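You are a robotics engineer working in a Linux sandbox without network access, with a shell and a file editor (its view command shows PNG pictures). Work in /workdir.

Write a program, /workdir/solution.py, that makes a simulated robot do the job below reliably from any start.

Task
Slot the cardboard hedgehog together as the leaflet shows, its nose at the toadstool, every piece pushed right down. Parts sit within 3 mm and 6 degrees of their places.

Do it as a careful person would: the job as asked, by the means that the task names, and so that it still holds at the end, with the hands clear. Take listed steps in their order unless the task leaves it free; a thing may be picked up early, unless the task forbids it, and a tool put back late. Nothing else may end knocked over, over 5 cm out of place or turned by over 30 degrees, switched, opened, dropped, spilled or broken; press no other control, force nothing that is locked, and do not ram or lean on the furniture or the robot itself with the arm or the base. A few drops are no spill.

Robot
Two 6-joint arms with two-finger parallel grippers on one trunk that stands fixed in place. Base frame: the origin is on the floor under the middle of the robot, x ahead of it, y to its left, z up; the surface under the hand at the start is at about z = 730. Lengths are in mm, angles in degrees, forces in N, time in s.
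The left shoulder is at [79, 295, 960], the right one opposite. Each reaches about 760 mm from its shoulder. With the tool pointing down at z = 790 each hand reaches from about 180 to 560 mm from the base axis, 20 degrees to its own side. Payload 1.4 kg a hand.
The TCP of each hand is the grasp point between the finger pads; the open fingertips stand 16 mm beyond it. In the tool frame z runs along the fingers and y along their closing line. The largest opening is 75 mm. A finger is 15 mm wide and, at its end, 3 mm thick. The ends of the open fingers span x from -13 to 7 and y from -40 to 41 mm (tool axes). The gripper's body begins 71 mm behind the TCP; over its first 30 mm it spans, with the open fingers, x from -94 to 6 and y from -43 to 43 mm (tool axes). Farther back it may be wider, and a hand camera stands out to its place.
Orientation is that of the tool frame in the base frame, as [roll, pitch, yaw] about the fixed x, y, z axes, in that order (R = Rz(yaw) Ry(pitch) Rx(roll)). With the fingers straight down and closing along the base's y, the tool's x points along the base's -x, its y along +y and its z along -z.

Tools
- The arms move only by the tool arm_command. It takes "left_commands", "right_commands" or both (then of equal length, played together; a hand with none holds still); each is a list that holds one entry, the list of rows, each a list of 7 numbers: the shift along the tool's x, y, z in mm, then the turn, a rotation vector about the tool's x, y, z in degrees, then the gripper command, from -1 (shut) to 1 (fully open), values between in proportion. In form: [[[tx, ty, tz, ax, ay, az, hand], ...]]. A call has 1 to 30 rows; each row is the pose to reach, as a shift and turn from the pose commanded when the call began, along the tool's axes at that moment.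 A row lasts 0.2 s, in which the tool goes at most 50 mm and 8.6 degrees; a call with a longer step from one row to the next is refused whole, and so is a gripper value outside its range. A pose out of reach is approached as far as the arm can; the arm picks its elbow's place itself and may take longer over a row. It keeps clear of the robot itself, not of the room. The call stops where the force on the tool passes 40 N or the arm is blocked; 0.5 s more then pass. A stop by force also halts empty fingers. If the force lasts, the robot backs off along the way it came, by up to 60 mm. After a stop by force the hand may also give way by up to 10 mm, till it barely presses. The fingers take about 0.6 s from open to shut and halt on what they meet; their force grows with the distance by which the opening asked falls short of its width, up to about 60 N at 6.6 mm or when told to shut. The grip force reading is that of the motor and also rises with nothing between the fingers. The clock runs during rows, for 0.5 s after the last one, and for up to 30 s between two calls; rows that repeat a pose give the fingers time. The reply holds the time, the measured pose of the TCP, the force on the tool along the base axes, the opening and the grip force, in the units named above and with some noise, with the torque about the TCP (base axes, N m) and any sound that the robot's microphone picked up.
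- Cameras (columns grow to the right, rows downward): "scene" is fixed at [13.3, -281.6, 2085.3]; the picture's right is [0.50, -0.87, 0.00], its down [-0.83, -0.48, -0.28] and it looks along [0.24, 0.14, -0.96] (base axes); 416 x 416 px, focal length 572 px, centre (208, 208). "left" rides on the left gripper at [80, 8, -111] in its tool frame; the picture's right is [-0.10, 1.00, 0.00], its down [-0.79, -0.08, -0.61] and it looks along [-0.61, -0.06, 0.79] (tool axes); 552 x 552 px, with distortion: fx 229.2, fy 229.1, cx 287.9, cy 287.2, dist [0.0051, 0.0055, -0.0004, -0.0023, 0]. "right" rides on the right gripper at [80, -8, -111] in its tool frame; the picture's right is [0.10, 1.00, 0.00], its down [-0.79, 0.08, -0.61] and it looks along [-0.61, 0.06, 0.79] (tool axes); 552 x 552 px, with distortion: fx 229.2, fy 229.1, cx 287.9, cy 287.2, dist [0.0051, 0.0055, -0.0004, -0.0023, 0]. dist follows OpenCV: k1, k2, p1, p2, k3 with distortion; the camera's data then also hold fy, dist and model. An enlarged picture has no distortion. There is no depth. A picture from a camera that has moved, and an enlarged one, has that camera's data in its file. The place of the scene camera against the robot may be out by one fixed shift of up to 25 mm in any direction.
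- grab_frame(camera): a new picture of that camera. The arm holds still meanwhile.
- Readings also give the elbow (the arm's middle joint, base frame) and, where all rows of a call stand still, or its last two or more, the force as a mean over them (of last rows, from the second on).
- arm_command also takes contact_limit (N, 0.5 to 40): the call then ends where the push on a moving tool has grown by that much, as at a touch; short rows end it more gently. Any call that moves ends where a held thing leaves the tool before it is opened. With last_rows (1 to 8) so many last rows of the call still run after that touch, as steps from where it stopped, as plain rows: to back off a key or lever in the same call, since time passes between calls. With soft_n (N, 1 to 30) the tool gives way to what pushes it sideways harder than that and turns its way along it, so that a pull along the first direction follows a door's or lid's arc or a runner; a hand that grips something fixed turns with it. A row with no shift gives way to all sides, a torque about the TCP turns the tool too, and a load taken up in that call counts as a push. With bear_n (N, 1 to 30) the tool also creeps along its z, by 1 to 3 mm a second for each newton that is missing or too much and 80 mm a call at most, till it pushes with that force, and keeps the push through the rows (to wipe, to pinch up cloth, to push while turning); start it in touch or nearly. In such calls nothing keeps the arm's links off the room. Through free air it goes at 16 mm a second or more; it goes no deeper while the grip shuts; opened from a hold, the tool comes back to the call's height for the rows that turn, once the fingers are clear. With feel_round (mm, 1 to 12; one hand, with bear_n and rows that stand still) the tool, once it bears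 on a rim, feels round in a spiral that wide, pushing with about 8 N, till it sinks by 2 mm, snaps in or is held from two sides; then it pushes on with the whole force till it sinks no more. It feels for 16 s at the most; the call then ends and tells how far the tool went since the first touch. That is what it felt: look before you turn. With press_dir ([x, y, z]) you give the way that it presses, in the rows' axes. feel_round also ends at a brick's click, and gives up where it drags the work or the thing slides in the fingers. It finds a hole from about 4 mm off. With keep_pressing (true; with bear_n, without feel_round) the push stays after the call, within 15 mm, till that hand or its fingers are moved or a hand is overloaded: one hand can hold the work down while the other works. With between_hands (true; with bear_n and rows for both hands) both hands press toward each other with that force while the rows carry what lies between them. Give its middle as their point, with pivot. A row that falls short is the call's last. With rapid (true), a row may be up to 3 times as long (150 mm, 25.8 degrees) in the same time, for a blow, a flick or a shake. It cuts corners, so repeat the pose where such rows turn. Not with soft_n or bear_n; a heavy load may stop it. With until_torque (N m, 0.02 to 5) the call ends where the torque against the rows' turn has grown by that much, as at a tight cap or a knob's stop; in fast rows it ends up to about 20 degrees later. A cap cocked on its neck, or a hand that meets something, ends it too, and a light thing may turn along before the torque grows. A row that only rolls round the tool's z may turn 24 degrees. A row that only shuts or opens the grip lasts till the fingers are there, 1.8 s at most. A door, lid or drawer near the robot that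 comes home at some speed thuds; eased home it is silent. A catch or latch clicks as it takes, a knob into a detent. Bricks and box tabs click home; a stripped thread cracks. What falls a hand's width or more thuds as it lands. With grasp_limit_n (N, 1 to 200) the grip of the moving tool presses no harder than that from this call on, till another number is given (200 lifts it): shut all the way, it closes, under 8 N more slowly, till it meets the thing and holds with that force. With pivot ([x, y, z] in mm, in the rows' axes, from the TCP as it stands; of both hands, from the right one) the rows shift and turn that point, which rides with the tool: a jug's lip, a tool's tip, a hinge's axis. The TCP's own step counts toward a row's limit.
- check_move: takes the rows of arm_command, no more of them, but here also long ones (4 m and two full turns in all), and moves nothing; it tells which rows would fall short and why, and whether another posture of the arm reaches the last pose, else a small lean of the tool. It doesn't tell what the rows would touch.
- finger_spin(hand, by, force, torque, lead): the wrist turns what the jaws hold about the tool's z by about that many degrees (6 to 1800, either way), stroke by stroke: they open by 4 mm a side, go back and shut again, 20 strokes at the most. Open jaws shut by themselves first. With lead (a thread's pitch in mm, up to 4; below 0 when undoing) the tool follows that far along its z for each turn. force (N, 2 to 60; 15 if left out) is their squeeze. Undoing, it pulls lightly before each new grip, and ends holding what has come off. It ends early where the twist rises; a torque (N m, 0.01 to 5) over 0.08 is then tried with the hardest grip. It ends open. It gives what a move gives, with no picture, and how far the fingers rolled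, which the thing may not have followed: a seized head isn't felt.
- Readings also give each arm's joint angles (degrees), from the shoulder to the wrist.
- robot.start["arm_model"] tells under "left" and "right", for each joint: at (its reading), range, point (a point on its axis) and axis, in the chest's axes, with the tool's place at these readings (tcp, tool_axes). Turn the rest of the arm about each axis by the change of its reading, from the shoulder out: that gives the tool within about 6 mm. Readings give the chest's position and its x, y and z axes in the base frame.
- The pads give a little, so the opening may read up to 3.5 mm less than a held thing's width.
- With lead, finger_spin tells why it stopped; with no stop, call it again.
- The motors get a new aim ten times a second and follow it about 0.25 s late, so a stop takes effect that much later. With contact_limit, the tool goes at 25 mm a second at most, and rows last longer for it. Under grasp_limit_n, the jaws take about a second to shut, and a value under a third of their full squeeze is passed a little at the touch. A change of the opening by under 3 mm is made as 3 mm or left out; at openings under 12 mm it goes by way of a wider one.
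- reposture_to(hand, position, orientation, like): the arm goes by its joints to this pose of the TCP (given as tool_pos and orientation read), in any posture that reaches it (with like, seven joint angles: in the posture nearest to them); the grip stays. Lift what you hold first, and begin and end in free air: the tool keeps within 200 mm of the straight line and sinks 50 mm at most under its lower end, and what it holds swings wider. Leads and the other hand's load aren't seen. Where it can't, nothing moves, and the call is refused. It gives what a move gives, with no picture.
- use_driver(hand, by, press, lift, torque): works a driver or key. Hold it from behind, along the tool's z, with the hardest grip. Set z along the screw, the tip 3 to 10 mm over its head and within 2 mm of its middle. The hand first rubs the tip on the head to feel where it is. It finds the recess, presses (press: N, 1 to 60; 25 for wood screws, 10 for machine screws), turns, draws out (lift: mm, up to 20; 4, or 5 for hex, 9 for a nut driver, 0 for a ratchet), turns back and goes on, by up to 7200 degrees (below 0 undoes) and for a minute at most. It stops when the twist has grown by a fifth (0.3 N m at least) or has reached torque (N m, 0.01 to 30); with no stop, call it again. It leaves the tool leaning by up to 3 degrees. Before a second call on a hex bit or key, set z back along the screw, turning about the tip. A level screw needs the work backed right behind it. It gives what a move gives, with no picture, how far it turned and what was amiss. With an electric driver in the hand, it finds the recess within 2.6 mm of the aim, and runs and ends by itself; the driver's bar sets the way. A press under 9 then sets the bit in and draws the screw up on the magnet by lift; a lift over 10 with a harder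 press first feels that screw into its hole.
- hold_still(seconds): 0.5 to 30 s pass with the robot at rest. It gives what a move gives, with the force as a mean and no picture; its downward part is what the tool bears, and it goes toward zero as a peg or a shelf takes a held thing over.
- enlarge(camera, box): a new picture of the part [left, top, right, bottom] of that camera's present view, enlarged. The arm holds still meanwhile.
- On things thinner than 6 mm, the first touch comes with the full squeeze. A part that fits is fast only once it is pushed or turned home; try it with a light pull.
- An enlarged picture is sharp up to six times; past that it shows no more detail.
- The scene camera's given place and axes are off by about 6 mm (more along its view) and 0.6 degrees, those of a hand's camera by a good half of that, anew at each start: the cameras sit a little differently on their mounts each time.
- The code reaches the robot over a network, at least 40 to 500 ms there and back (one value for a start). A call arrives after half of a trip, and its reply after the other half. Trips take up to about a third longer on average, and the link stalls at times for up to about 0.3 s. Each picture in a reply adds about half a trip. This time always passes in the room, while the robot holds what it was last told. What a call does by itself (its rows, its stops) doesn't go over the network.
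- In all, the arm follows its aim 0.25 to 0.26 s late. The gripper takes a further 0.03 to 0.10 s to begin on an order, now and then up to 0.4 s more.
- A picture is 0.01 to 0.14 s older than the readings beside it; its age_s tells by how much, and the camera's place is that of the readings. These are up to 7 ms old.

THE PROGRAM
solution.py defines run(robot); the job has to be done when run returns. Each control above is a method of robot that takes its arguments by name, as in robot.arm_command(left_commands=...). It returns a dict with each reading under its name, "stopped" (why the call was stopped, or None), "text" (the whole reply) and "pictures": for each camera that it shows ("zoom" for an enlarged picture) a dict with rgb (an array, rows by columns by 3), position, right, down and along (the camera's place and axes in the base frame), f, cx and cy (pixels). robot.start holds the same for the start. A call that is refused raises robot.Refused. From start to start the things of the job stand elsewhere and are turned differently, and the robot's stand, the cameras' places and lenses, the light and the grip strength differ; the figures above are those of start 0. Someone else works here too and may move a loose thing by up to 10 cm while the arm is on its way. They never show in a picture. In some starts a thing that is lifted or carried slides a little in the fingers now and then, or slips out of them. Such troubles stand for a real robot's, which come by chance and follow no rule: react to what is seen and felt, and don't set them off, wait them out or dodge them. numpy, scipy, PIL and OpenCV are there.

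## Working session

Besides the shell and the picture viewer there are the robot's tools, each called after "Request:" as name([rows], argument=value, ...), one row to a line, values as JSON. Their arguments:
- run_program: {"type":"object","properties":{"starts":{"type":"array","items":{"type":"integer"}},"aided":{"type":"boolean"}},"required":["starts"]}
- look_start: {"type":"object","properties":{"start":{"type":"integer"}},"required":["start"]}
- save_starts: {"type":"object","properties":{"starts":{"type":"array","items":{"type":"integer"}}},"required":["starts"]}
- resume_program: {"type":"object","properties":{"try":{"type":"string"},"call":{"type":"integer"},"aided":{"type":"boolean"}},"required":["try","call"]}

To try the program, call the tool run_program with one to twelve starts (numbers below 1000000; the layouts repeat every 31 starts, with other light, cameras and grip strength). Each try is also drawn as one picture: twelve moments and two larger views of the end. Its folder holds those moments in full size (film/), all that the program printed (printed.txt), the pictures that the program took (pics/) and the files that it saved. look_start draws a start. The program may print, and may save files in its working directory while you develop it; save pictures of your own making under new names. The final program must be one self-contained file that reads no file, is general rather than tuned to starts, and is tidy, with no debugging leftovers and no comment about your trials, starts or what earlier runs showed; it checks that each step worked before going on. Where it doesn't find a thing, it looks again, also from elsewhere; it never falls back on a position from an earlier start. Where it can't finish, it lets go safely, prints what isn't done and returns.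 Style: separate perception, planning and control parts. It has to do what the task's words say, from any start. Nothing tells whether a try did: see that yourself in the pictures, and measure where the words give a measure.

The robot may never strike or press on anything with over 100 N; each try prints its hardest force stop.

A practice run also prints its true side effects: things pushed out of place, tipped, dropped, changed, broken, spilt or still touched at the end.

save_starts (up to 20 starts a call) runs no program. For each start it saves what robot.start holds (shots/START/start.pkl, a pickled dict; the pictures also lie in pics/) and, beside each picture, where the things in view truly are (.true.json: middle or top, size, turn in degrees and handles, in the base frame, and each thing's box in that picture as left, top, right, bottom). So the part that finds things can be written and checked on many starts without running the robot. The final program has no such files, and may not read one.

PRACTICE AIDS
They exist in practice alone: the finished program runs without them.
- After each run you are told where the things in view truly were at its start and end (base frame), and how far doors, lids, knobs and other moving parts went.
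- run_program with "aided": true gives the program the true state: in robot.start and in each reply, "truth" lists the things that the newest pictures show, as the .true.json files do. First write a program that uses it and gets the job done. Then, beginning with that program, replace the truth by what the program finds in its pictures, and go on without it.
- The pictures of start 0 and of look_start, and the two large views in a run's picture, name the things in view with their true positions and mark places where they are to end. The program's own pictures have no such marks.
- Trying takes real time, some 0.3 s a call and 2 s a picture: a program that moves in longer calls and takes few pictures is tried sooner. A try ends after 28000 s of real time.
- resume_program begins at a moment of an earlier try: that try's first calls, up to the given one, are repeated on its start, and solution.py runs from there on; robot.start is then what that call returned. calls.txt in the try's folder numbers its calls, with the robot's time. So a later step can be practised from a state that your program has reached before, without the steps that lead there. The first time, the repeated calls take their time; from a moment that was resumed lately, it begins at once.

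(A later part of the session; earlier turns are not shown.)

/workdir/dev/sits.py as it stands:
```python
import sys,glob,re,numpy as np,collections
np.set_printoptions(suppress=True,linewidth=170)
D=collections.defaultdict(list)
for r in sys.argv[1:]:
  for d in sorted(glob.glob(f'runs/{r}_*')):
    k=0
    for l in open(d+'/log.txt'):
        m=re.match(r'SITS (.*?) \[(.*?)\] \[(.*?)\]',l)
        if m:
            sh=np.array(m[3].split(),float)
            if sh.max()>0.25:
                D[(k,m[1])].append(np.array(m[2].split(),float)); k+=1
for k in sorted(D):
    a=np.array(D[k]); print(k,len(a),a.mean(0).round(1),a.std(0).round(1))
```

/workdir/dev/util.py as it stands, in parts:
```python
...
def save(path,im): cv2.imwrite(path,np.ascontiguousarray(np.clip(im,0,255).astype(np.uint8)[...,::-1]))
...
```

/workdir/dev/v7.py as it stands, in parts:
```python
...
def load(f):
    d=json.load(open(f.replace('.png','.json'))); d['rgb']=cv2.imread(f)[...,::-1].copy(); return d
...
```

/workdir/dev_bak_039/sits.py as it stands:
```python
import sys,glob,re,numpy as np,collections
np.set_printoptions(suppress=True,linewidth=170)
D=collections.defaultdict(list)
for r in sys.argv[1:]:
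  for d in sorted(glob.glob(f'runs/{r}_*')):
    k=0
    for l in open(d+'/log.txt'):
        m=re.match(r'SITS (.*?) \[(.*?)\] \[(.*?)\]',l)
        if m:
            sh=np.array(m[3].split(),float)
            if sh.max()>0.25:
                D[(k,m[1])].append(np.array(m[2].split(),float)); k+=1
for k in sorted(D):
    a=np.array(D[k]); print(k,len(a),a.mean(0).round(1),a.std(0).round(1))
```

Request:
run_program(starts=[230892,66166,916035,414965,359552,83673,667707,462181,530622,239178,244250,175496])

```text
start 230892: the program ran to its end; ended at 868 s after 622 calls; force stops 0; side effects: none; picture: runs/040_start230892/film.png
truly, at the start (base frame, mm): leg arch middle [450.0, 260.0, 778.0], turned -90.0 degrees; leg arch middle [450.0, -360.0, 778.0], turned -90.0 degrees; hedgehog flank middle [300.0, -43.0, 773.0], turned -90.0 degrees; hedgehog flank middle [245.0, -43.0, 773.0], turned -90.0 degrees; yellow spiny rib middle [450.0, 170.0, 777.0], turned -90.0 degrees; orange spiny rib middle [450.0, 125.0, 781.0], turned -90.0 degrees; red spiny rib middle [285.0, 215.0, 785.0], turned -90.0 degrees; brown spiny rib middle [285.0, 125.0, 788.0], turned -90.0 degrees; brown spiny rib middle [285.0, -315.0, 788.0], turned -90.0 degrees; red spiny rib middle [285.0, -225.0, 785.0], turned -90.0 degrees; orange spiny rib middle [450.0, -270.0, 781.0], turned -90.0 degrees; yellow spiny rib middle [285.0, -270.0, 777.0], turned -90.0 degrees; ear piece middle [450.0, 215.0, 775.0], turned -90.0 degrees; nose piece middle [450.0, -225.0, 767.0], turned -90.0 degrees; card apple middle [285.0, -360.0, 783.0], turned 0.0 degrees; card toadstool middle [285.0, 260.0, 776.0], turned 0.0 degrees
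truly, at the end (base frame, mm): leg arch middle [425.0, -3.0, 785.0], turned -90.0 degrees; leg arch middle [425.0, -119.0, 785.0], turned -90.0 degrees; hedgehog flank middle [414.0, -42.0, 813.0], turned -90.0 degrees; hedgehog flank middle [436.0, -43.0, 813.0], turned -90.0 degrees; yellow spiny rib middle [425.0, 8.0, 832.0], turned -90.0 degrees; orange spiny rib middle [425.0, -15.0, 836.0], turned -90.0 degrees; red spiny rib middle [425.0, -38.0, 840.0], turned -90.0 degrees; brown spiny rib middle [425.0, -61.0, 844.0], turned -90.0 degrees; brown spiny rib middle [425.0, -84.0, 844.0], turned -90.0 degrees; red spiny rib middle [424.0, -107.0, 840.0], turned -90.0 degrees; orange spiny rib middle [424.0, -130.0, 836.0], turned -90.0 degrees; yellow spiny rib middle [425.0, -153.0, 832.0], turned -90.0 degrees; ear piece middle [425.0, 31.0, 833.0], turned -90.0 degrees; nose piece middle [425.0, 74.0, 814.0], turned -91.0 degrees; card apple middle [424.0, -73.0, 885.0], turned 90.0 degrees; card toadstool middle [378.0, 63.0, 783.0], turned -90.0 degrees
The hedgehog is complete.

start 66166: the program ran to its end; ended at 896 s after 596 calls; force stops 0; side effects: none; picture: runs/040_start66166/film.png
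truly, at the start (base frame, mm): leg arch middle [500.0, 360.0, 778.0], turned -90.0 degrees; leg arch middle [500.0, -260.0, 778.0], turned -90.0 degrees; hedgehog flank middle [350.0, 57.0, 773.0], turned -90.0 degrees; hedgehog flank middle [295.0, 57.0, 773.0], turned -90.0 degrees; yellow spiny rib middle [500.0, 270.0, 777.0], turned -90.0 degrees; orange spiny rib middle [500.0, 225.0, 781.0], turned -90.0 degrees; red spiny rib middle [335.0, 315.0, 785.0], turned -90.0 degrees; brown spiny rib middle [335.0, 225.0, 788.0], turned -90.0 degrees; brown spiny rib middle [335.0, -215.0, 788.0], turned -90.0 degrees; red spiny rib middle [335.0, -125.0, 785.0], turned -90.0 degrees; orange spiny rib middle [500.0, -170.0, 781.0], turned -90.0 degrees; yellow spiny rib middle [335.0, -170.0, 777.0], turned -90.0 degrees; ear piece middle [500.0, 315.0, 775.0], turned -90.0 degrees; nose piece middle [500.0, -125.0, 767.0], turned -90.0 degrees; card apple middle [335.0, -260.0, 783.0], turned 0.0 degrees; card toadstool middle [335.0, 360.0, 776.0], turned 0.0 degrees
truly, at the end (base frame, mm): leg arch middle [475.0, 96.0, 785.0], turned -90.0 degrees; leg arch middle [474.0, -19.0, 785.0], turned -90.0 degrees; hedgehog flank middle [485.0, 57.0, 813.0], turned -90.0 degrees; hedgehog flank middle [463.0, 57.0, 813.0], turned -90.0 degrees; yellow spiny rib middle [474.0, 108.0, 832.0], turned -90.0 degrees; orange spiny rib middle [474.0, 85.0, 836.0], turned -90.0 degrees; red spiny rib middle [474.0, 62.0, 840.0], turned -90.0 degrees; brown spiny rib middle [474.0, 39.0, 844.0], turned -90.0 degrees; brown spiny rib middle [474.0, 16.0, 844.0], turned -90.0 degrees; red spiny rib middle [474.0, -7.0, 840.0], turned -90.0 degrees; orange spiny rib middle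 [474.0, -30.0, 836.0], turned -90.0 degrees; yellow spiny rib middle [474.0, -53.0, 832.0], turned -90.0 degrees; ear piece middle [474.0, 131.0, 833.0], turned -90.0 degrees; nose piece middle [475.0, 174.0, 814.0], turned -90.0 degrees; card apple middle [474.0, 28.0, 885.0], turned 90.0 degrees; card toadstool middle [428.0, 162.0, 783.0], turned 90.0 degrees
The hedgehog is complete.

start 916035: the program ran to its end; ended at 884 s after 567 calls; force stops 0; side effects: none; picture: runs/040_start916035/film.png
truly, at the start (base frame, mm): leg arch middle [500.0, 160.0, 778.0], turned -90.0 degrees; leg arch middle [500.0, -460.0, 778.0], turned -90.0 degrees; hedgehog flank middle [350.0, -143.0, 773.0], turned -90.0 degrees; hedgehog flank middle [295.0, -143.0, 773.0], turned -90.0 degrees; yellow spiny rib middle [500.0, 70.0, 777.0], turned -90.0 degrees; orange spiny rib middle [500.0, 25.0, 781.0], turned -90.0 degrees; red spiny rib middle [335.0, 115.0, 785.0], turned -90.0 degrees; brown spiny rib middle [335.0, 25.0, 788.0], turned -90.0 degrees; brown spiny rib middle [335.0, -415.0, 788.0], turned -90.0 degrees; red spiny rib middle [335.0, -325.0, 785.0], turned -90.0 degrees; orange spiny rib middle [500.0, -370.0, 781.0], turned -90.0 degrees; yellow spiny rib middle [335.0, -370.0, 777.0], turned -90.0 degrees; ear piece middle [500.0, 115.0, 775.0], turned -90.0 degrees; nose piece middle [500.0, -325.0, 767.0], turned -90.0 degrees; card apple middle [335.0, -460.0, 783.0], turned 0.0 degrees; card toadstool middle [335.0, 160.0, 776.0], turned 0.0 degrees
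truly, at the end (base frame, mm): leg arch middle [474.0, -103.0, 785.0], turned -90.0 degrees; leg arch middle [474.0, -218.0, 785.0], turned -90.0 degrees; hedgehog flank middle [463.0, -142.0, 813.0], turned -90.0 degrees; hedgehog flank middle [485.0, -142.0, 813.0], turned -90.0 degrees; yellow spiny rib middle [474.0, -92.0, 832.0], turned -90.0 degrees; orange spiny rib middle [474.0, -115.0, 836.0], turned -90.0 degrees; red spiny rib middle [474.0, -138.0, 840.0], turned -90.0 degrees; brown spiny rib middle [474.0, -161.0, 844.0], turned -90.0 degrees; brown spiny rib middle [474.0, -184.0, 844.0], turned -90.0 degrees; red spiny rib middle [474.0, -207.0, 840.0], turned -90.0 degrees; orange spiny rib middle [474.0, -230.0, 836.0], turned -90.0 degrees; yellow spiny rib middle [474.0, -253.0, 832.0], turned -90.0 degrees; ear piece middle [474.0, -69.0, 833.0], turned -90.0 degrees; nose piece middle [474.0, -25.0, 814.0], turned -90.0 degrees; card apple middle [474.0, -172.0, 885.0], turned -89.0 degrees; card toadstool middle [428.0, -37.0, 783.0], turned -90.0 degrees
The hedgehog is complete.

start 414965: the program ran to its end; ended at 877 s after 579 calls; force stops 0; side effects: none; picture: runs/040_start414965/film.png
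truly, at the start (base frame, mm): leg arch middle [450.0, 360.0, 778.0], turned -90.0 degrees; leg arch middle [450.0, -260.0, 778.0], turned -90.0 degrees; hedgehog flank middle [300.0, 57.0, 773.0], turned -90.0 degrees; hedgehog flank middle [245.0, 57.0, 773.0], turned -90.0 degrees; yellow spiny rib middle [450.0, 270.0, 777.0], turned -90.0 degrees; orange spiny rib middle [450.0, 225.0, 781.0], turned -90.0 degrees; red spiny rib middle [285.0, 315.0, 785.0], turned -90.0 degrees; brown spiny rib middle [285.0, 225.0, 788.0], turned -90.0 degrees; brown spiny rib middle [285.0, -215.0, 788.0], turned -90.0 degrees; red spiny rib middle [285.0, -125.0, 785.0], turned -90.0 degrees; orange spiny rib middle [450.0, -170.0, 781.0], turned -90.0 degrees; yellow spiny rib middle [285.0, -170.0, 777.0], turned -90.0 degrees; ear piece middle [450.0, 315.0, 775.0], turned -90.0 degrees; nose piece middle [450.0, -125.0, 767.0], turned -90.0 degrees; card apple middle [285.0, -260.0, 783.0], turned 0.0 degrees; card toadstool middle [285.0, 360.0, 776.0], turned 0.0 degrees
truly, at the end (base frame, mm): leg arch middle [424.0, 96.0, 785.0], turned -90.0 degrees; leg arch middle [424.0, -19.0, 785.0], turned -90.0 degrees; hedgehog flank middle [413.0, 57.0, 813.0], turned -90.0 degrees; hedgehog flank middle [435.0, 57.0, 813.0], turned -90.0 degrees; yellow spiny rib middle [424.0, 108.0, 832.0], turned -90.0 degrees; orange spiny rib middle [424.0, 85.0, 836.0], turned -90.0 degrees; red spiny rib middle [424.0, 62.0, 840.0], turned -90.0 degrees; brown spiny rib middle [424.0, 39.0, 844.0], turned -90.0 degrees; brown spiny rib middle [424.0, 16.0, 844.0], turned -90.0 degrees; red spiny rib middle [424.0, -7.0, 840.0], turned -90.0 degrees; orange spiny rib middle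 [424.0, -30.0, 836.0], turned -90.0 degrees; yellow spiny rib middle [424.0, -53.0, 832.0], turned -90.0 degrees; ear piece middle [424.0, 131.0, 833.0], turned -90.0 degrees; nose piece middle [424.0, 174.0, 814.0], turned -90.0 degrees; card apple middle [424.0, 27.0, 885.0], turned 90.0 degrees; card toadstool middle [378.0, 162.0, 783.0], turned 91.0 degrees
The hedgehog is complete.

start 359552: the program ran to its end; ended at 907 s after 592 calls; force stops 0; side effects: none; picture: runs/040_start359552/film.png
truly, at the start (base frame, mm): leg arch middle [550.0, 210.0, 778.0], turned -90.0 degrees; leg arch middle [550.0, -410.0, 778.0], turned -90.0 degrees; hedgehog flank middle [400.0, -93.0, 773.0], turned -90.0 degrees; hedgehog flank middle [345.0, -93.0, 773.0], turned -90.0 degrees; yellow spiny rib middle [550.0, 120.0, 777.0], turned -90.0 degrees; orange spiny rib middle [550.0, 75.0, 781.0], turned -90.0 degrees; red spiny rib middle [385.0, 165.0, 785.0], turned -90.0 degrees; brown spiny rib middle [385.0, 75.0, 788.0], turned -90.0 degrees; brown spiny rib middle [385.0, -365.0, 788.0], turned -90.0 degrees; red spiny rib middle [385.0, -275.0, 785.0], turned -90.0 degrees; orange spiny rib middle [550.0, -320.0, 781.0], turned -90.0 degrees; yellow spiny rib middle [385.0, -320.0, 777.0], turned -90.0 degrees; ear piece middle [550.0, 165.0, 775.0], turned -90.0 degrees; nose piece middle [550.0, -275.0, 767.0], turned -90.0 degrees; card apple middle [385.0, -410.0, 783.0], turned 0.0 degrees; card toadstool middle [385.0, 210.0, 776.0], turned 0.0 degrees
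truly, at the end (base frame, mm): leg arch middle [523.0, -53.0, 785.0], turned -89.0 degrees; leg arch middle [524.0, -168.0, 785.0], turned -90.0 degrees; hedgehog flank middle [513.0, -92.0, 813.0], turned -90.0 degrees; hedgehog flank middle [535.0, -92.0, 813.0], turned -90.0 degrees; yellow spiny rib middle [524.0, -42.0, 832.0], turned -89.0 degrees; orange spiny rib middle [523.0, -64.0, 836.0], turned -90.0 degrees; red spiny rib middle [524.0, -156.0, 840.0], turned -90.0 degrees; brown spiny rib middle [524.0, -110.0, 844.0], turned -90.0 degrees; brown spiny rib middle [524.0, -133.0, 844.0], turned -90.0 degrees; red spiny rib middle [524.0, -88.0, 840.0], turned -90.0 degrees; orange spiny rib middle [524.0, -179.0, 836.0], turned -91.0 degrees; yellow spiny rib middle [524.0, -202.0, 832.0], turned -90.0 degrees; ear piece middle [523.0, -18.0, 833.0], turned -90.0 degrees; nose piece middle [523.0, 25.0, 814.0], turned -89.0 degrees; card apple middle [524.0, -122.0, 885.0], turned 91.0 degrees; card toadstool middle [477.0, 13.0, 783.0], turned -90.0 degrees
The hedgehog is complete.

start 83673: the program ran to its end; ended at 896 s after 609 calls; force stops 0; side effects: none; picture: runs/040_start83673/film.png
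truly, at the start (base frame, mm): leg arch middle [450.0, 260.0, 778.0], turned -90.0 degrees; leg arch middle [450.0, -360.0, 778.0], turned -90.0 degrees; hedgehog flank middle [300.0, -43.0, 773.0], turned -90.0 degrees; hedgehog flank middle [245.0, -43.0, 773.0], turned -90.0 degrees; yellow spiny rib middle [450.0, 170.0, 777.0], turned -90.0 degrees; orange spiny rib middle [450.0, 125.0, 781.0], turned -90.0 degrees; red spiny rib middle [285.0, 215.0, 785.0], turned -90.0 degrees; brown spiny rib middle [285.0, 125.0, 788.0], turned -90.0 degrees; brown spiny rib middle [285.0, -315.0, 788.0], turned -90.0 degrees; red spiny rib middle [285.0, -225.0, 785.0], turned -90.0 degrees; orange spiny rib middle [450.0, -270.0, 781.0], turned -90.0 degrees; yellow spiny rib middle [285.0, -270.0, 777.0], turned -90.0 degrees; ear piece middle [450.0, 215.0, 775.0], turned -90.0 degrees; nose piece middle [450.0, -225.0, 767.0], turned -90.0 degrees; card apple middle [285.0, -360.0, 783.0], turned 0.0 degrees; card toadstool middle [285.0, 260.0, 776.0], turned 0.0 degrees
truly, at the end (base frame, mm): leg arch middle [425.0, -3.0, 785.0], turned -90.0 degrees; leg arch middle [425.0, -119.0, 785.0], turned -90.0 degrees; hedgehog flank middle [414.0, -43.0, 813.0], turned -90.0 degrees; hedgehog flank middle [436.0, -43.0, 813.0], turned -90.0 degrees; yellow spiny rib middle [425.0, 8.0, 832.0], turned -90.0 degrees; orange spiny rib middle [425.0, -15.0, 836.0], turned -90.0 degrees; red spiny rib middle [425.0, -38.0, 840.0], turned -90.0 degrees; brown spiny rib middle [424.0, -61.0, 844.0], turned -90.0 degrees; brown spiny rib middle [424.0, -84.0, 844.0], turned -90.0 degrees; red spiny rib middle [424.0, -107.0, 840.0], turned -90.0 degrees; orange spiny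 rib middle [424.0, -130.0, 836.0], turned -90.0 degrees; yellow spiny rib middle [424.0, -153.0, 832.0], turned -90.0 degrees; ear piece middle [425.0, 31.0, 833.0], turned -90.0 degrees; nose piece middle [426.0, 74.0, 814.0], turned -90.0 degrees; card apple middle [424.0, -73.0, 885.0], turned 90.0 degrees; card toadstool middle [378.0, 62.0, 783.0], turned -90.0 degrees
The hedgehog is complete.

start 667707: the program ran to its end; ended at 734 s after 564 calls; force stops 0; side effects: none; picture: runs/040_start667707/film.png
truly, at the start (base frame, mm): leg arch middle [500.0, 260.0, 778.0], turned -90.0 degrees; leg arch middle [500.0, -360.0, 778.0], turned -90.0 degrees; hedgehog flank middle [350.0, -43.0, 773.0], turned -90.0 degrees; hedgehog flank middle [295.0, -43.0, 773.0], turned -90.0 degrees; yellow spiny rib middle [500.0, 170.0, 777.0], turned -90.0 degrees; orange spiny rib middle [500.0, 125.0, 781.0], turned -90.0 degrees; red spiny rib middle [335.0, 215.0, 785.0], turned -90.0 degrees; brown spiny rib middle [335.0, 125.0, 788.0], turned -90.0 degrees; brown spiny rib middle [335.0, -315.0, 788.0], turned -90.0 degrees; red spiny rib middle [335.0, -225.0, 785.0], turned -90.0 degrees; orange spiny rib middle [500.0, -270.0, 781.0], turned -90.0 degrees; yellow spiny rib middle [335.0, -270.0, 777.0], turned -90.0 degrees; ear piece middle [500.0, 215.0, 775.0], turned -90.0 degrees; nose piece middle [500.0, -225.0, 767.0], turned -90.0 degrees; card apple middle [335.0, -360.0, 783.0], turned 0.0 degrees; card toadstool middle [335.0, 260.0, 776.0], turned 0.0 degrees
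truly, at the end (base frame, mm): leg arch middle [474.0, -3.0, 785.0], turned -90.0 degrees; leg arch middle [475.0, -118.0, 785.0], turned -90.0 degrees; hedgehog flank middle [485.0, -42.0, 813.0], turned -90.0 degrees; hedgehog flank middle [463.0, -42.0, 813.0], turned -90.0 degrees; yellow spiny rib middle [474.0, 8.0, 832.0], turned -89.0 degrees; orange spiny rib middle [474.0, -15.0, 836.0], turned -90.0 degrees; red spiny rib middle [474.0, -38.0, 840.0], turned -90.0 degrees; brown spiny rib middle [474.0, -61.0, 844.0], turned -90.0 degrees; brown spiny rib middle [474.0, -84.0, 844.0], turned -90.0 degrees; red spiny rib middle [475.0, -107.0, 840.0], turned -90.0 degrees; orange spiny rib middle [475.0, -130.0, 836.0], turned -90.0 degrees; yellow spiny rib middle [475.0, -153.0, 832.0], turned -89.0 degrees; ear piece middle [474.0, 31.0, 833.0], turned -89.0 degrees; nose piece middle [474.0, 75.0, 814.0], turned -89.0 degrees; card apple middle [474.0, -73.0, 885.0], turned 90.0 degrees; card toadstool middle [428.0, 62.0, 783.0], turned -90.0 degrees
The hedgehog is complete.

start 462181: the program ran to its end; ended at 919 s after 577 calls; force stops 0; side effects: none; picture: runs/040_start462181/film.png
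truly, at the start (base frame, mm): leg arch middle [550.0, 210.0, 778.0], turned -90.0 degrees; leg arch middle [550.0, -410.0, 778.0], turned -90.0 degrees; hedgehog flank middle [400.0, -93.0, 773.0], turned -90.0 degrees; hedgehog flank middle [345.0, -93.0, 773.0], turned -90.0 degrees; yellow spiny rib middle [550.0, 120.0, 777.0], turned -90.0 degrees; orange spiny rib middle [550.0, 75.0, 781.0], turned -90.0 degrees; red spiny rib middle [385.0, 165.0, 785.0], turned -90.0 degrees; brown spiny rib middle [385.0, 75.0, 788.0], turned -90.0 degrees; brown spiny rib middle [385.0, -365.0, 788.0], turned -90.0 degrees; red spiny rib middle [385.0, -275.0, 785.0], turned -90.0 degrees; orange spiny rib middle [550.0, -320.0, 781.0], turned -90.0 degrees; yellow spiny rib middle [385.0, -320.0, 777.0], turned -90.0 degrees; ear piece middle [550.0, 165.0, 775.0], turned -90.0 degrees; nose piece middle [550.0, -275.0, 767.0], turned -90.0 degrees; card apple middle [385.0, -410.0, 783.0], turned 0.0 degrees; card toadstool middle [385.0, 210.0, 776.0], turned 0.0 degrees
truly, at the end (base frame, mm): leg arch middle [523.0, -53.0, 785.0], turned -89.0 degrees; leg arch middle [524.0, -168.0, 785.0], turned -90.0 degrees; hedgehog flank middle [512.0, -92.0, 813.0], turned -90.0 degrees; hedgehog flank middle [534.0, -92.0, 813.0], turned -90.0 degrees; yellow spiny rib middle [523.0, -42.0, 832.0], turned -90.0 degrees; orange spiny rib middle [523.0, -65.0, 836.0], turned -90.0 degrees; red spiny rib middle [523.0, -88.0, 840.0], turned -90.0 degrees; brown spiny rib middle [524.0, -111.0, 844.0], turned -90.0 degrees; brown spiny rib middle [524.0, -134.0, 844.0], turned -90.0 degrees; red spiny rib middle [524.0, -157.0, 840.0], turned -90.0 degrees; orange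 spiny rib middle [524.0, -180.0, 836.0], turned -90.0 degrees; yellow spiny rib middle [524.0, -203.0, 832.0], turned -90.0 degrees; ear piece middle [523.0, -19.0, 833.0], turned -90.0 degrees; nose piece middle [523.0, 25.0, 814.0], turned -90.0 degrees; card apple middle [524.0, -122.0, 885.0], turned 91.0 degrees; card toadstool middle [477.0, 13.0, 783.0], turned -89.0 degrees
The hedgehog is complete.

start 530622: the program ran to its end; ended at 766 s after 569 calls; force stops 0; side effects: none; picture: runs/040_start530622/film.png
truly, at the start (base frame, mm): leg arch middle [500.0, 260.0, 778.0], turned -90.0 degrees; leg arch middle [500.0, -360.0, 778.0], turned -90.0 degrees; hedgehog flank middle [350.0, -43.0, 773.0], turned -90.0 degrees; hedgehog flank middle [295.0, -43.0, 773.0], turned -90.0 degrees; yellow spiny rib middle [500.0, 170.0, 777.0], turned -90.0 degrees; orange spiny rib middle [500.0, 125.0, 781.0], turned -90.0 degrees; red spiny rib middle [335.0, 215.0, 785.0], turned -90.0 degrees; brown spiny rib middle [335.0, 125.0, 788.0], turned -90.0 degrees; brown spiny rib middle [335.0, -315.0, 788.0], turned -90.0 degrees; red spiny rib middle [335.0, -225.0, 785.0], turned -90.0 degrees; orange spiny rib middle [500.0, -270.0, 781.0], turned -90.0 degrees; yellow spiny rib middle [335.0, -270.0, 777.0], turned -90.0 degrees; ear piece middle [500.0, 215.0, 775.0], turned -90.0 degrees; nose piece middle [500.0, -225.0, 767.0], turned -90.0 degrees; card apple middle [335.0, -360.0, 783.0], turned 0.0 degrees; card toadstool middle [335.0, 260.0, 776.0], turned 0.0 degrees
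truly, at the end (base frame, mm): leg arch middle [474.0, -3.0, 785.0], turned -90.0 degrees; leg arch middle [475.0, -118.0, 785.0], turned -90.0 degrees; hedgehog flank middle [464.0, -42.0, 813.0], turned -90.0 degrees; hedgehog flank middle [486.0, -42.0, 813.0], turned -90.0 degrees; yellow spiny rib middle [475.0, 8.0, 832.0], turned -90.0 degrees; orange spiny rib middle [475.0, -15.0, 836.0], turned -89.0 degrees; red spiny rib middle [475.0, -38.0, 840.0], turned -90.0 degrees; brown spiny rib middle [475.0, -61.0, 844.0], turned -90.0 degrees; brown spiny rib middle [475.0, -84.0, 844.0], turned -90.0 degrees; red spiny rib middle [475.0, -107.0, 840.0], turned -90.0 degrees; orange spiny rib middle [475.0, -130.0, 836.0], turned -90.0 degrees; yellow spiny rib middle [475.0, -153.0, 832.0], turned -90.0 degrees; ear piece middle [474.0, 31.0, 833.0], turned -90.0 degrees; nose piece middle [474.0, 75.0, 814.0], turned -90.0 degrees; card apple middle [475.0, -72.0, 885.0], turned 91.0 degrees; card toadstool middle [428.0, 62.0, 783.0], turned -90.0 degrees
The hedgehog is complete.

start 239178: the program ran to its end; ended at 740 s after 562 calls; force stops 0; side effects: none; picture: runs/040_start239178/film.png
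truly, at the start (base frame, mm): leg arch middle [550.0, 260.0, 778.0], turned -90.0 degrees; leg arch middle [550.0, -360.0, 778.0], turned -90.0 degrees; hedgehog flank middle [400.0, -43.0, 773.0], turned -90.0 degrees; hedgehog flank middle [345.0, -43.0, 773.0], turned -90.0 degrees; yellow spiny rib middle [550.0, 170.0, 777.0], turned -90.0 degrees; orange spiny rib middle [550.0, 125.0, 781.0], turned -90.0 degrees; red spiny rib middle [385.0, 215.0, 785.0], turned -90.0 degrees; brown spiny rib middle [385.0, 125.0, 788.0], turned -90.0 degrees; brown spiny rib middle [385.0, -315.0, 788.0], turned -90.0 degrees; red spiny rib middle [385.0, -225.0, 785.0], turned -90.0 degrees; orange spiny rib middle [550.0, -270.0, 781.0], turned -90.0 degrees; yellow spiny rib middle [385.0, -270.0, 777.0], turned -90.0 degrees; ear piece middle [550.0, 215.0, 775.0], turned -90.0 degrees; nose piece middle [550.0, -225.0, 767.0], turned -90.0 degrees; card apple middle [385.0, -360.0, 783.0], turned 0.0 degrees; card toadstool middle [385.0, 260.0, 776.0], turned 0.0 degrees
truly, at the end (base frame, mm): leg arch middle [524.0, -4.0, 785.0], turned -90.0 degrees; leg arch middle [524.0, -119.0, 785.0], turned -90.0 degrees; hedgehog flank middle [513.0, -43.0, 813.0], turned -90.0 degrees; hedgehog flank middle [535.0, -43.0, 813.0], turned -90.0 degrees; yellow spiny rib middle [524.0, 8.0, 832.0], turned -90.0 degrees; orange spiny rib middle [524.0, -15.0, 836.0], turned -90.0 degrees; red spiny rib middle [524.0, -38.0, 840.0], turned -89.0 degrees; brown spiny rib middle [524.0, -61.0, 844.0], turned -90.0 degrees; brown spiny rib middle [524.0, -84.0, 844.0], turned -90.0 degrees; red spiny rib middle [524.0, -107.0, 840.0], turned -90.0 degrees; orange spiny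 rib middle [523.0, -130.0, 836.0], turned -90.0 degrees; yellow spiny rib middle [523.0, -153.0, 832.0], turned -90.0 degrees; ear piece middle [525.0, 31.0, 833.0], turned -90.0 degrees; nose piece middle [525.0, 74.0, 814.0], turned -89.0 degrees; card apple middle [524.0, -72.0, 885.0], turned 90.0 degrees; card toadstool middle [477.0, 62.0, 783.0], turned -90.0 degrees
The hedgehog is complete.

start 244250: the program ran to its end; ended at 817 s after 585 calls; force stops 0; side effects: none; picture: runs/040_start244250/film.png
truly, at the start (base frame, mm): leg arch middle [500.0, 260.0, 778.0], turned -90.0 degrees; leg arch middle [500.0, -360.0, 778.0], turned -90.0 degrees; hedgehog flank middle [350.0, -43.0, 773.0], turned -90.0 degrees; hedgehog flank middle [295.0, -43.0, 773.0], turned -90.0 degrees; yellow spiny rib middle [500.0, 170.0, 777.0], turned -90.0 degrees; orange spiny rib middle [500.0, 125.0, 781.0], turned -90.0 degrees; red spiny rib middle [335.0, 215.0, 785.0], turned -90.0 degrees; brown spiny rib middle [335.0, 125.0, 788.0], turned -90.0 degrees; brown spiny rib middle [335.0, -315.0, 788.0], turned -90.0 degrees; red spiny rib middle [335.0, -225.0, 785.0], turned -90.0 degrees; orange spiny rib middle [500.0, -270.0, 781.0], turned -90.0 degrees; yellow spiny rib middle [335.0, -270.0, 777.0], turned -90.0 degrees; ear piece middle [500.0, 215.0, 775.0], turned -90.0 degrees; nose piece middle [500.0, -225.0, 767.0], turned -90.0 degrees; card apple middle [335.0, -360.0, 783.0], turned 0.0 degrees; card toadstool middle [335.0, 260.0, 776.0], turned 0.0 degrees
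truly, at the end (base frame, mm): leg arch middle [474.0, -3.0, 785.0], turned -90.0 degrees; leg arch middle [474.0, -118.0, 785.0], turned -90.0 degrees; hedgehog flank middle [485.0, -42.0, 813.0], turned -90.0 degrees; hedgehog flank middle [463.0, -42.0, 813.0], turned -90.0 degrees; yellow spiny rib middle [474.0, 9.0, 832.0], turned -90.0 degrees; orange spiny rib middle [474.0, -14.0, 836.0], turned -89.0 degrees; red spiny rib middle [474.0, -37.0, 840.0], turned -90.0 degrees; brown spiny rib middle [474.0, -60.0, 844.0], turned -90.0 degrees; brown spiny rib middle [474.0, -83.0, 844.0], turned -90.0 degrees; red spiny rib middle [474.0, -106.0, 840.0], turned -90.0 degrees; orange spiny rib middle [474.0, -129.0, 836.0], turned -90.0 degrees; yellow spiny rib middle [474.0, -152.0, 832.0], turned -90.0 degrees; ear piece middle [474.0, 32.0, 833.0], turned -90.0 degrees; nose piece middle [474.0, 75.0, 814.0], turned -90.0 degrees; card apple middle [474.0, -72.0, 885.0], turned 90.0 degrees; card toadstool middle [428.0, 63.0, 783.0], turned -90.0 degrees
The hedgehog is complete.

start 175496: the program ran to its end; ended at 822 s after 576 calls; force stops 0; side effects: none; picture: runs/040_start175496/film.png
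truly, at the start (base frame, mm): leg arch middle [500.0, 260.0, 778.0], turned -90.0 degrees; leg arch middle [500.0, -360.0, 778.0], turned -90.0 degrees; hedgehog flank middle [350.0, -43.0, 773.0], turned -90.0 degrees; hedgehog flank middle [295.0, -43.0, 773.0], turned -90.0 degrees; yellow spiny rib middle [500.0, 170.0, 777.0], turned -90.0 degrees; orange spiny rib middle [500.0, 125.0, 781.0], turned -90.0 degrees; red spiny rib middle [335.0, 215.0, 785.0], turned -90.0 degrees; brown spiny rib middle [335.0, 125.0, 788.0], turned -90.0 degrees; brown spiny rib middle [335.0, -315.0, 788.0], turned -90.0 degrees; red spiny rib middle [335.0, -225.0, 785.0], turned -90.0 degrees; orange spiny rib middle [500.0, -270.0, 781.0], turned -90.0 degrees; yellow spiny rib middle [335.0, -270.0, 777.0], turned -90.0 degrees; ear piece middle [500.0, 215.0, 775.0], turned -90.0 degrees; nose piece middle [500.0, -225.0, 767.0], turned -90.0 degrees; card apple middle [335.0, -360.0, 783.0], turned 0.0 degrees; card toadstool middle [335.0, 260.0, 776.0], turned 0.0 degrees
truly, at the end (base frame, mm): leg arch middle [474.0, -3.0, 785.0], turned -90.0 degrees; leg arch middle [475.0, -118.0, 785.0], turned -90.0 degrees; hedgehog flank middle [485.0, -42.0, 813.0], turned -90.0 degrees; hedgehog flank middle [463.0, -42.0, 813.0], turned -90.0 degrees; yellow spiny rib middle [474.0, 9.0, 832.0], turned -90.0 degrees; orange spiny rib middle [474.0, -15.0, 836.0], turned -90.0 degrees; red spiny rib middle [474.0, -38.0, 840.0], turned -90.0 degrees; brown spiny rib middle [474.0, -61.0, 844.0], turned -90.0 degrees; brown spiny rib middle [474.0, -84.0, 844.0], turned -90.0 degrees; red spiny rib middle [474.0, -107.0, 840.0], turned -90.0 degrees; orange spiny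 rib middle [474.0, -130.0, 836.0], turned -90.0 degrees; yellow spiny rib middle [475.0, -153.0, 832.0], turned -90.0 degrees; ear piece middle [474.0, 31.0, 833.0], turned -89.0 degrees; nose piece middle [474.0, 75.0, 814.0], turned -89.0 degrees; card apple middle [474.0, -72.0, 885.0], turned 90.0 degrees; card toadstool middle [427.0, 63.0, 783.0], turned -90.0 degrees
The hedgehog is complete.
```

```bash
cd /workdir; python3 dev/an.py 040 | cut -c1-220 | head -70; python3 dev/catch.py 040; python3 dev/sits.py 040 | tail -5
```

```text
175496 unsound 0 detours 1: take flank right [-0.7 -1.2 -0.2 -1.8  0.1 -0.2] [0.44]; grip brown rib right [ 0.2  0.3 -4.8  0.1 -0.5 -0.3] [0.63 0.66]; grip nose right [ 0.2 -0.  -4.7  0.  -0.4  0.1] [0.72 0.69]
230892 unsound 0 detours 3: 
239178 unsound 4 detours 0: take leg arch left [-0.3  2.2 -0.  -0.8 -0.  -0.1] [0.41]; took leg arch left [ 1.   2.4  0.8  0.7 -0.3  0.2]; grip leg arch left [-4.3  0.2 -3.4  0.3 -0.  -0.2] [0.9 0.8]
244250 unsound 0 detours 2: 
359552 unsound 2 detours 1: 
414965 unsound 0 detours 1: took orange rib right [ 0.9  0.4 -3.5 -0.1 -0.2 -0.1]
462181 unsound 0 detours 0: 
530622 unsound 3 detours 0: RETRY (apple right)
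66166 unsound 1 detours 2: grip nose left [ 4.8  0.2 -0.   0.1 -0.1 -0.1] [0.96 0.67]
667707 unsound 0 detours 0: 
83673 unsound 0 detours 3: take toadstool left [ 0.2  2.1 -0.1  2.   0.   0.1] [0.9]
916035 unsound 0 detours 0: 
sits 192 [1.2 1.  0.9 1.  0.6 0.9 1.  0.9] [0.32 0.31]
took [[0.5, 0.3, 0.7, 0.1, 0.1, 0.1], [1.7, 1.0, 2.4, 0.5, 0.4, 0.4], [2.1, 2.4, 3.5, 0.7, 0.5, 0.4]]
(0, 'leg arch') 12 circles 0   
(1, 'leg arch') 12 circles 0   
(2, 'flank') 12 circles 0 [-0.1  0.2  2.1] [0.2 0.4 0.6] 2.9
(3, 'flank') 12 circles 0 [0.3 0.3 2.4] [0.5 0.6 0.9] 3.4
(4, 'brown rib') 12 circles 1 [0.3 0.2 1.9] [0.3 0.6 0.8] 3.7
(5, 'brown rib') 12 circles 0 [0.  0.  2.2] [0.4 0.5 0.9] 3.6
(6, 'red rib') 12 circles 0 [ 0.1 -0.1  1.9] [0.4 0.5 1. ] 4.1
(7, 'red rib') 12 circles 0 [0.1 0.3 2. ] [0.3 0.4 0.7] 3.3
(8, 'orange rib') 12 circles 0 [-0.1 -0.1  2.2] [0.3 0.6 0.9] 3.6
(9, 'orange rib') 12 circles 0 [0.1 0.3 2.1] [0.4 0.6 0.7] 3.7
(10, 'yellow rib') 12 circles 0 [-0.1 -0.5  2.2] [0.5 0.6 0.7] 3.3
(11, 'yellow rib') 12 circles 0 [0.  0.2 2.6] [0.4 0.7 0.4] 3.2
(12, 'nose') 12 circles 0 [-0.3 -0.7  2.7] [0.6 0.3 0.5] 3.5
(13, 'ears') 12 circles 0 [-0.  -0.4  2.1] [0.3 0.4 0.6] 3.1
(14, 'toadstool') 12 circles 0   
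(15, 'apple') 12 circles 2 [0.1 0.1 2.4] [0.4 0.5 1. ] 3.7
(11, 'yellow rib') 12 [ 0.4 -0.3 -0.2 -0.1 -0.1  0.1] [0.4 0.3 0.1 0.  0.  0.2]
(12, 'nose') 12 [ 0.7  0.1 -0.1 -0.1  0.1 -0. ] [0.4 0.2 0.1 0.1 0.1 0.4]
(13, 'ears') 12 [ 0.1 -0.   0.4 -0.1  0.1  0.1] [0.4 0.4 0.3 0.1 0.1 0.2]
(14, 'toadstool') 12 [-0.2 -0.1  0.1 -0.2  0.1 -0.2] [0.2 0.2 0.1 0.2 0.2 0.3]
(15, 'apple') 12 [-0.2  0.1 -0.  -0.1 -0.  -0. ] [0.4 0.3 0.4 0.1 0.2 0.4]
```

View /workdir/runs/040_start230892/film.png

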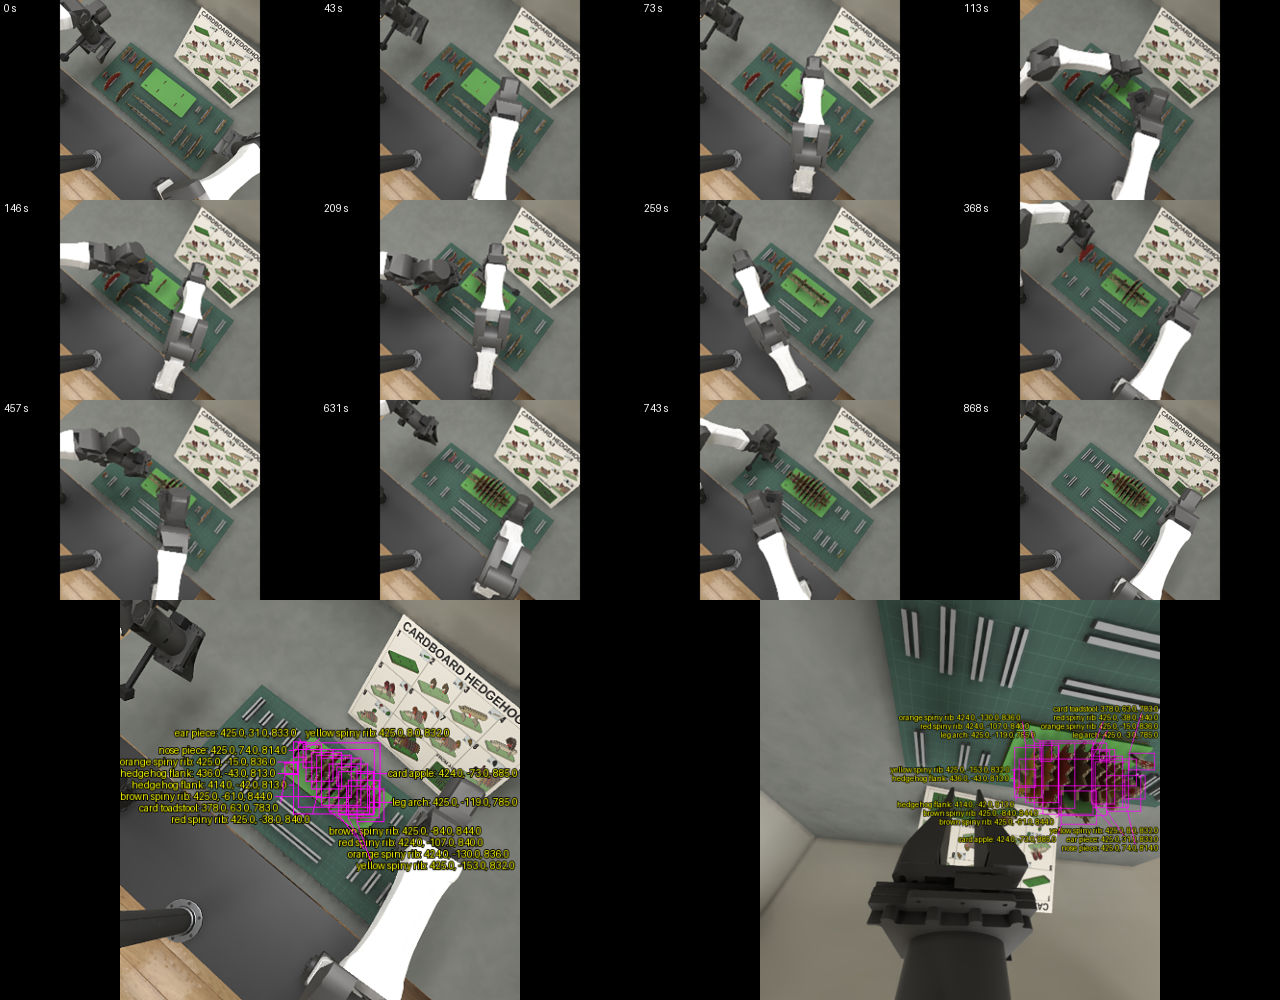

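```bash
cd /workdir; cat > dev/faces.py <<'E'
import pickle,sys,numpy as np,cv2
from PIL import Image
ims=[]
for d in sys.argv[1:]:
    o=pickle.load(open(d+'/out.pkl','rb'))
    for nm in ('nose','ears','toadstool','apple'):
        ks=[k for k in o if k.endswith(nm)]
        for k in (ks[0],ks[-2],ks[-1]):
            ims.append(cv2.resize(np.clip(o[k]['rgb']*1.4,0,255).astype(np.uint8),(220,220),interpolation=cv2.INTER_AREA))
rows=[np.hstack(ims[i:i+6]) for i in range(0,len(ims),6)]
Image.fromarray(np.vstack(rows)).save('pics/m.png')
E
python3 dev/faces.py runs/040_start66166 runs/040_start916035
```

```text
(no output)
```

View /workdir/pics/m.png

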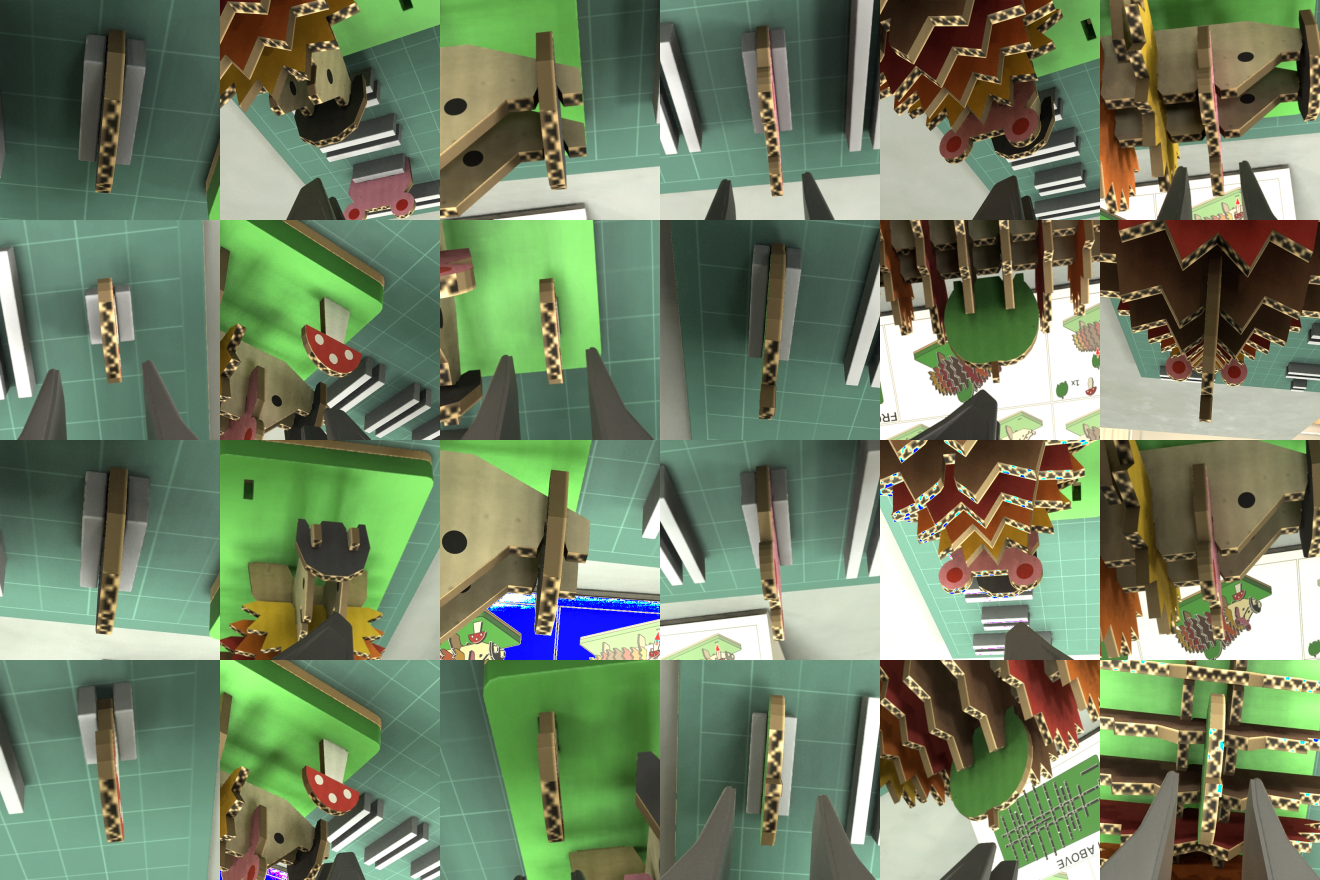

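```bash
cd /workdir; cat dev/strip.py; python3 dev/strip.py solution.py; cp solution.py final_v2.py; wc solution.py; awk 'length>120' solution.py | wc -l; python3 -m pyflakes solution.py 2>&1 | head; grep -n -E "LOG|keep\(|DEV|open\(|pickle|truth|start [0-9]|run [0-9]" solution.py; grep -n "#" solution.py | grep -v "# ====" 
```

```text
import re,glob,sys
parts=[]
for f in sorted(glob.glob('/workdir/dev/c[0-9]_*.py')):
    out=[]
    for l in open(f).read().split('\n'):
        s=l.strip()
        if s.startswith(('LOG(','LOG.last','keep(')) or (s.startswith('for k,(v,bl)') and 'keep(' in s): continue
        if s.endswith('#DEV'): continue
        out.append(l)
    parts.append('\n'.join(out).strip('\n'))
t='\n\n\n'.join(parts)+'\n'
t=re.sub(r'\n{4,}','\n\n\n',t)
open(sys.argv[1],'w').write(t)
 1723 10532 86612 solution.py
0
python3.13: No module named pyflakes
21:# Geometry
160:# The kit: shapes of the pieces and where the leaflet puts them
296:DECK = (block(344, 1000, 372), pose((0, 0, 500)))  # The robot's own deck, in the base frame.
338:# Perception
792:        if left != -right:  # The footprint of a lopsided piece misses its middle.
820:# Planning
1048:# Control: one arm
1265:# Control: the job
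1271:AHEAD = (450, 0, 750)  # Where the search for the plinth begins, in the base frame.
1381:        if len(found) < len(wanted):  # A missing piece may stand on any footprint that is left over.
```

```bash
cd /workdir; python3 - <<'E'
import ast,re
src=open('solution.py').read()
t=ast.parse(src)
names=set()
for n in ast.walk(t):
    if isinstance(n,(ast.FunctionDef,ast.ClassDef)): names.add(n.name)
    if isinstance(n,ast.Name) and isinstance(n.ctx,ast.Store): names.add(n.id)
    if isinstance(n,ast.Attribute) and isinstance(n.ctx,ast.Store): names.add(n.attr)
    if isinstance(n,ast.arg): names.add(n.arg)
print([n for n in names if len(re.findall(r'\b'+n+r'\b',src))<2])
for f in ast.walk(t):
    if isinstance(f,ast.FunctionDef):
        st={n.id for n in ast.walk(f) if isinstance(n,ast.Name) and isinstance(n.ctx,ast.Store)}
        ld={n.id for n in ast.walk(f) if isinstance(n,ast.Name) and isinstance(n.ctx,ast.Load)}
        if st-ld-{'_'}: print(f.name,st-ld)
E
sed -n '/^class Fitting/,$p' solution.py | sed -n 85,215p; python3 -c "
import random; random.seed(); print([random.randrange(1000,1000000) for _ in range(12)])"
```

```text
[]
            if shares[0] > 0.35 and shares[1] > 0.2:
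                self.grip = inverse(self.piece.pose) @ self.arm.hand
                return True
        self.offset()
        return False

    def enter_tabs(self, shove):
        """Tabs have no lead-in across the card. So the piece leans, dips one edge into the slot, slides that
        edge on to the slot's wall, where it drops in, and only then stands up."""
        depth, body, things = self.seat.depth, hand_points(CARD), self.scene.things(but=self.piece)

        def leaning(way, y, z, lean=LEAN):
            return pose((0, y, z), (-way * lean, 0, 0))

        def room(way):
            hand = self.target @ leaning(way, 0, depth - 4) @ self.grip
            ease = self.arm.posture(hand)[1]
            return clearance(carry(hand, body), things) + min(ease, 10) + ease / 100

        way = max((1, -1), key=room)
        self.line_up(leaning(way, -1.5 * way, depth + 4))
        self.glide(leaning(way, -1.5 * way, depth + 0.5))
        at = self.steer([(leaning(way, way * (3.5 * k - 1.5), depth - 1.5 * k), (0, way * shove * k, -push))
                         for k in (0, 0.35, 0.7, 1, 1) for push in (0.5, 0.5, 2, 2)])
        wags = 0.6 * np.sin(np.arange(10) * np.pi / 3)
        return self.steer([(leaning(way, way * (1 - k), at[2] * (1 - k), LEAN * max(1 - 1.5 * k, 0)),
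                            (wag, way * shove * (1 - k), -2)) for k, wag in zip(np.linspace(0.1, 1, 10), wags)])

    def glide(self, place):
        """Moves the held piece freely to a pose in its seat's frame."""
        self.arm.move(self.target @ place @ self.grip, pace=3)
        return self.offset()

    def line_up(self, place):
        """Brings the held piece to a pose in its seat's frame, as closely as the arm allows."""
        for _ in range(5):
            for _ in range(3):
                if np.abs(self.glide(place)[:2] - place[:2, 3]).max() < 0.7:
                    break
            if np.abs(self.sense()[:2] - place[:2, 3]).max() < 1.1:
                break

    def enter_slots(self, aside):
        """Crossing slots have flared mouths, which guide the piece on its way straight down. 'aside' shifts
        the aim along the card. Where the piece catches, it circles under a light push, but not on an overhang:
        there any push tips the hedgehog and carries the slot outward, so the aim lies a little that way."""
        depth, outward = self.seat.depth, 0.6 * overhang(self.seat.pose)
        circle = [(x, y, -1) for x, y in arc(aside, 0, 2.5, range(0, 721, 60))] + [(aside, 0, -2)]
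        self.line_up(pose((aside, outward, depth + 4)))
        for height in np.linspace(depth - 3, 2, round(depth / 6)):
            at = self.glide(pose((aside, outward, height)))
            if at[2] > height + 3 and outward:
                at = self.glide(pose((aside, outward, height)))
            elif at[2] > height + 3:
                at = self.steer([(pose((x, y, at[2] + z)), (0, 0, -1)) for x, y, z in circle])
            if at[2] > height + 3:
                break
        return at

    def push_home(self, at):
        """Pushes the piece down where it has entered; tells whether it sits right down.
        On an overhang it only has to be well into its slots, and its own weight does the rest."""
        if self.seat.pose[2, 3] > PLINTH_TOP and overhang(self.seat.pose):
            at = self.sense()
            return at[2] < 5 and abs(at[1]) < 2
        self.steer([(pose((*at[:2], at[2] * share)), (0, 0, -push))
                    for share, push in ((0.5, 1.5), (0, 1.5), (0, 3.5), (0, 3.5))])
        self.scene.doubt_plinth(2.0)
        at = self.sense()
        self.steer([(pose(at[:3]), (0, 0, -push)) for push in (2, 0.5)])
        return -4.5 < at[2] < 2 and np.abs(at[:2]).max() < 5

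    def insert(self):
        """Gets the held piece down into its seat, lifting it and measuring afresh where that fails."""
        depth = self.seat.depth
        for attempt, aside in enumerate((0, 0, 2.5, -2.5, 0)):
            if not self.check_grip():
                sweep = self.arm.posture(np.array([self.piece.pose, self.target]) @ self.grip)[0]
                self.post_watcher(sweep, elsewhere=True)
                continue
            at = self.enter_tabs(0.9 + 0.3 * attempt) if self.seat.pose[2, 3] < PLINTH_TOP else self.enter_slots(aside)
            if at[2] < depth / 2 and self.push_home(at):
                return
            self.scene.doubt_plinth(3.0)
            self.lift_clear()
        raise Trouble(f"the {self.piece.name} won't go in")

    def lift_clear(self):
        lift = self.seat.depth + 14 - self.offset()[2]
        if lift > 2:
            self.arm.move(raised(self.arm.hand, lift), pace=4)
            self.offset()

    def let_go(self):
        """Opens the fingers so that they keep clear of both the piece and its neighbours, and lifts the hand off."""
        things = self.scene.things(but=self.piece)

        def room(width):
            return min((width - CARD) / 2, clearance(carry(self.arm.hand, hand_points(width)), things))

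        self.arm.grip(max((OPEN_TO_LEAVE, 16, 20), key=room))
        self.arm.move(raised(self.arm.hand, 45), pace=7)
        self.engaged = False

    def sits_right(self):
        """Looks whether the piece, now free, is right down in its seat."""
        self.piece.pose = self.target
        self.scene.doubt_plinth(1.0)
        self.builder.look_at_plinth(self.watcher)
        self.builder.look(self.arm)
        self.piece.pose = self.target
        shares = self.builder.measure(self.piece, [self.watcher, self.arm], [0.7, 0.5, 2, 0.7, 1, 0.5], [(0, 0, 6)])
        off = gap(self.target, self.piece.pose)
        return max(shares) > 0.25 and off[2] < 3 and np.abs(off[3:]).max() < 6

    def run(self):
        """Fits the piece. Where the carrying arm's way leaves the watcher no good view, that one comes after it.
        A piece that doesn't sit right once it is free is taken up and fitted again."""
        arm, piece = self.arm, self.piece
        stations = [piece.pose, raised(piece.pose, 60), raised(self.target, self.seat.depth + 40), self.target]
        stations = arm.posture(np.array(stations) @ self.grip)[0]
        posted = self.post_watcher(joint_path([arm.joints, stations[1], *stations], 8), GOOD_VIEW)
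        if not posted:
            self.builder.park(self.watcher)
        for _ in range(3):
            self.take()
            self.bring()
            posted = posted or self.post_watcher(joint_path([arm.joints, stations[-1]], 8))
            if not posted:
                raise Trouble("there is no place to watch from")
            try:
[404751, 30497, 299966, 59829, 425253, 172937, 745738, 239536, 109748, 656850, 617172, 660180]
```

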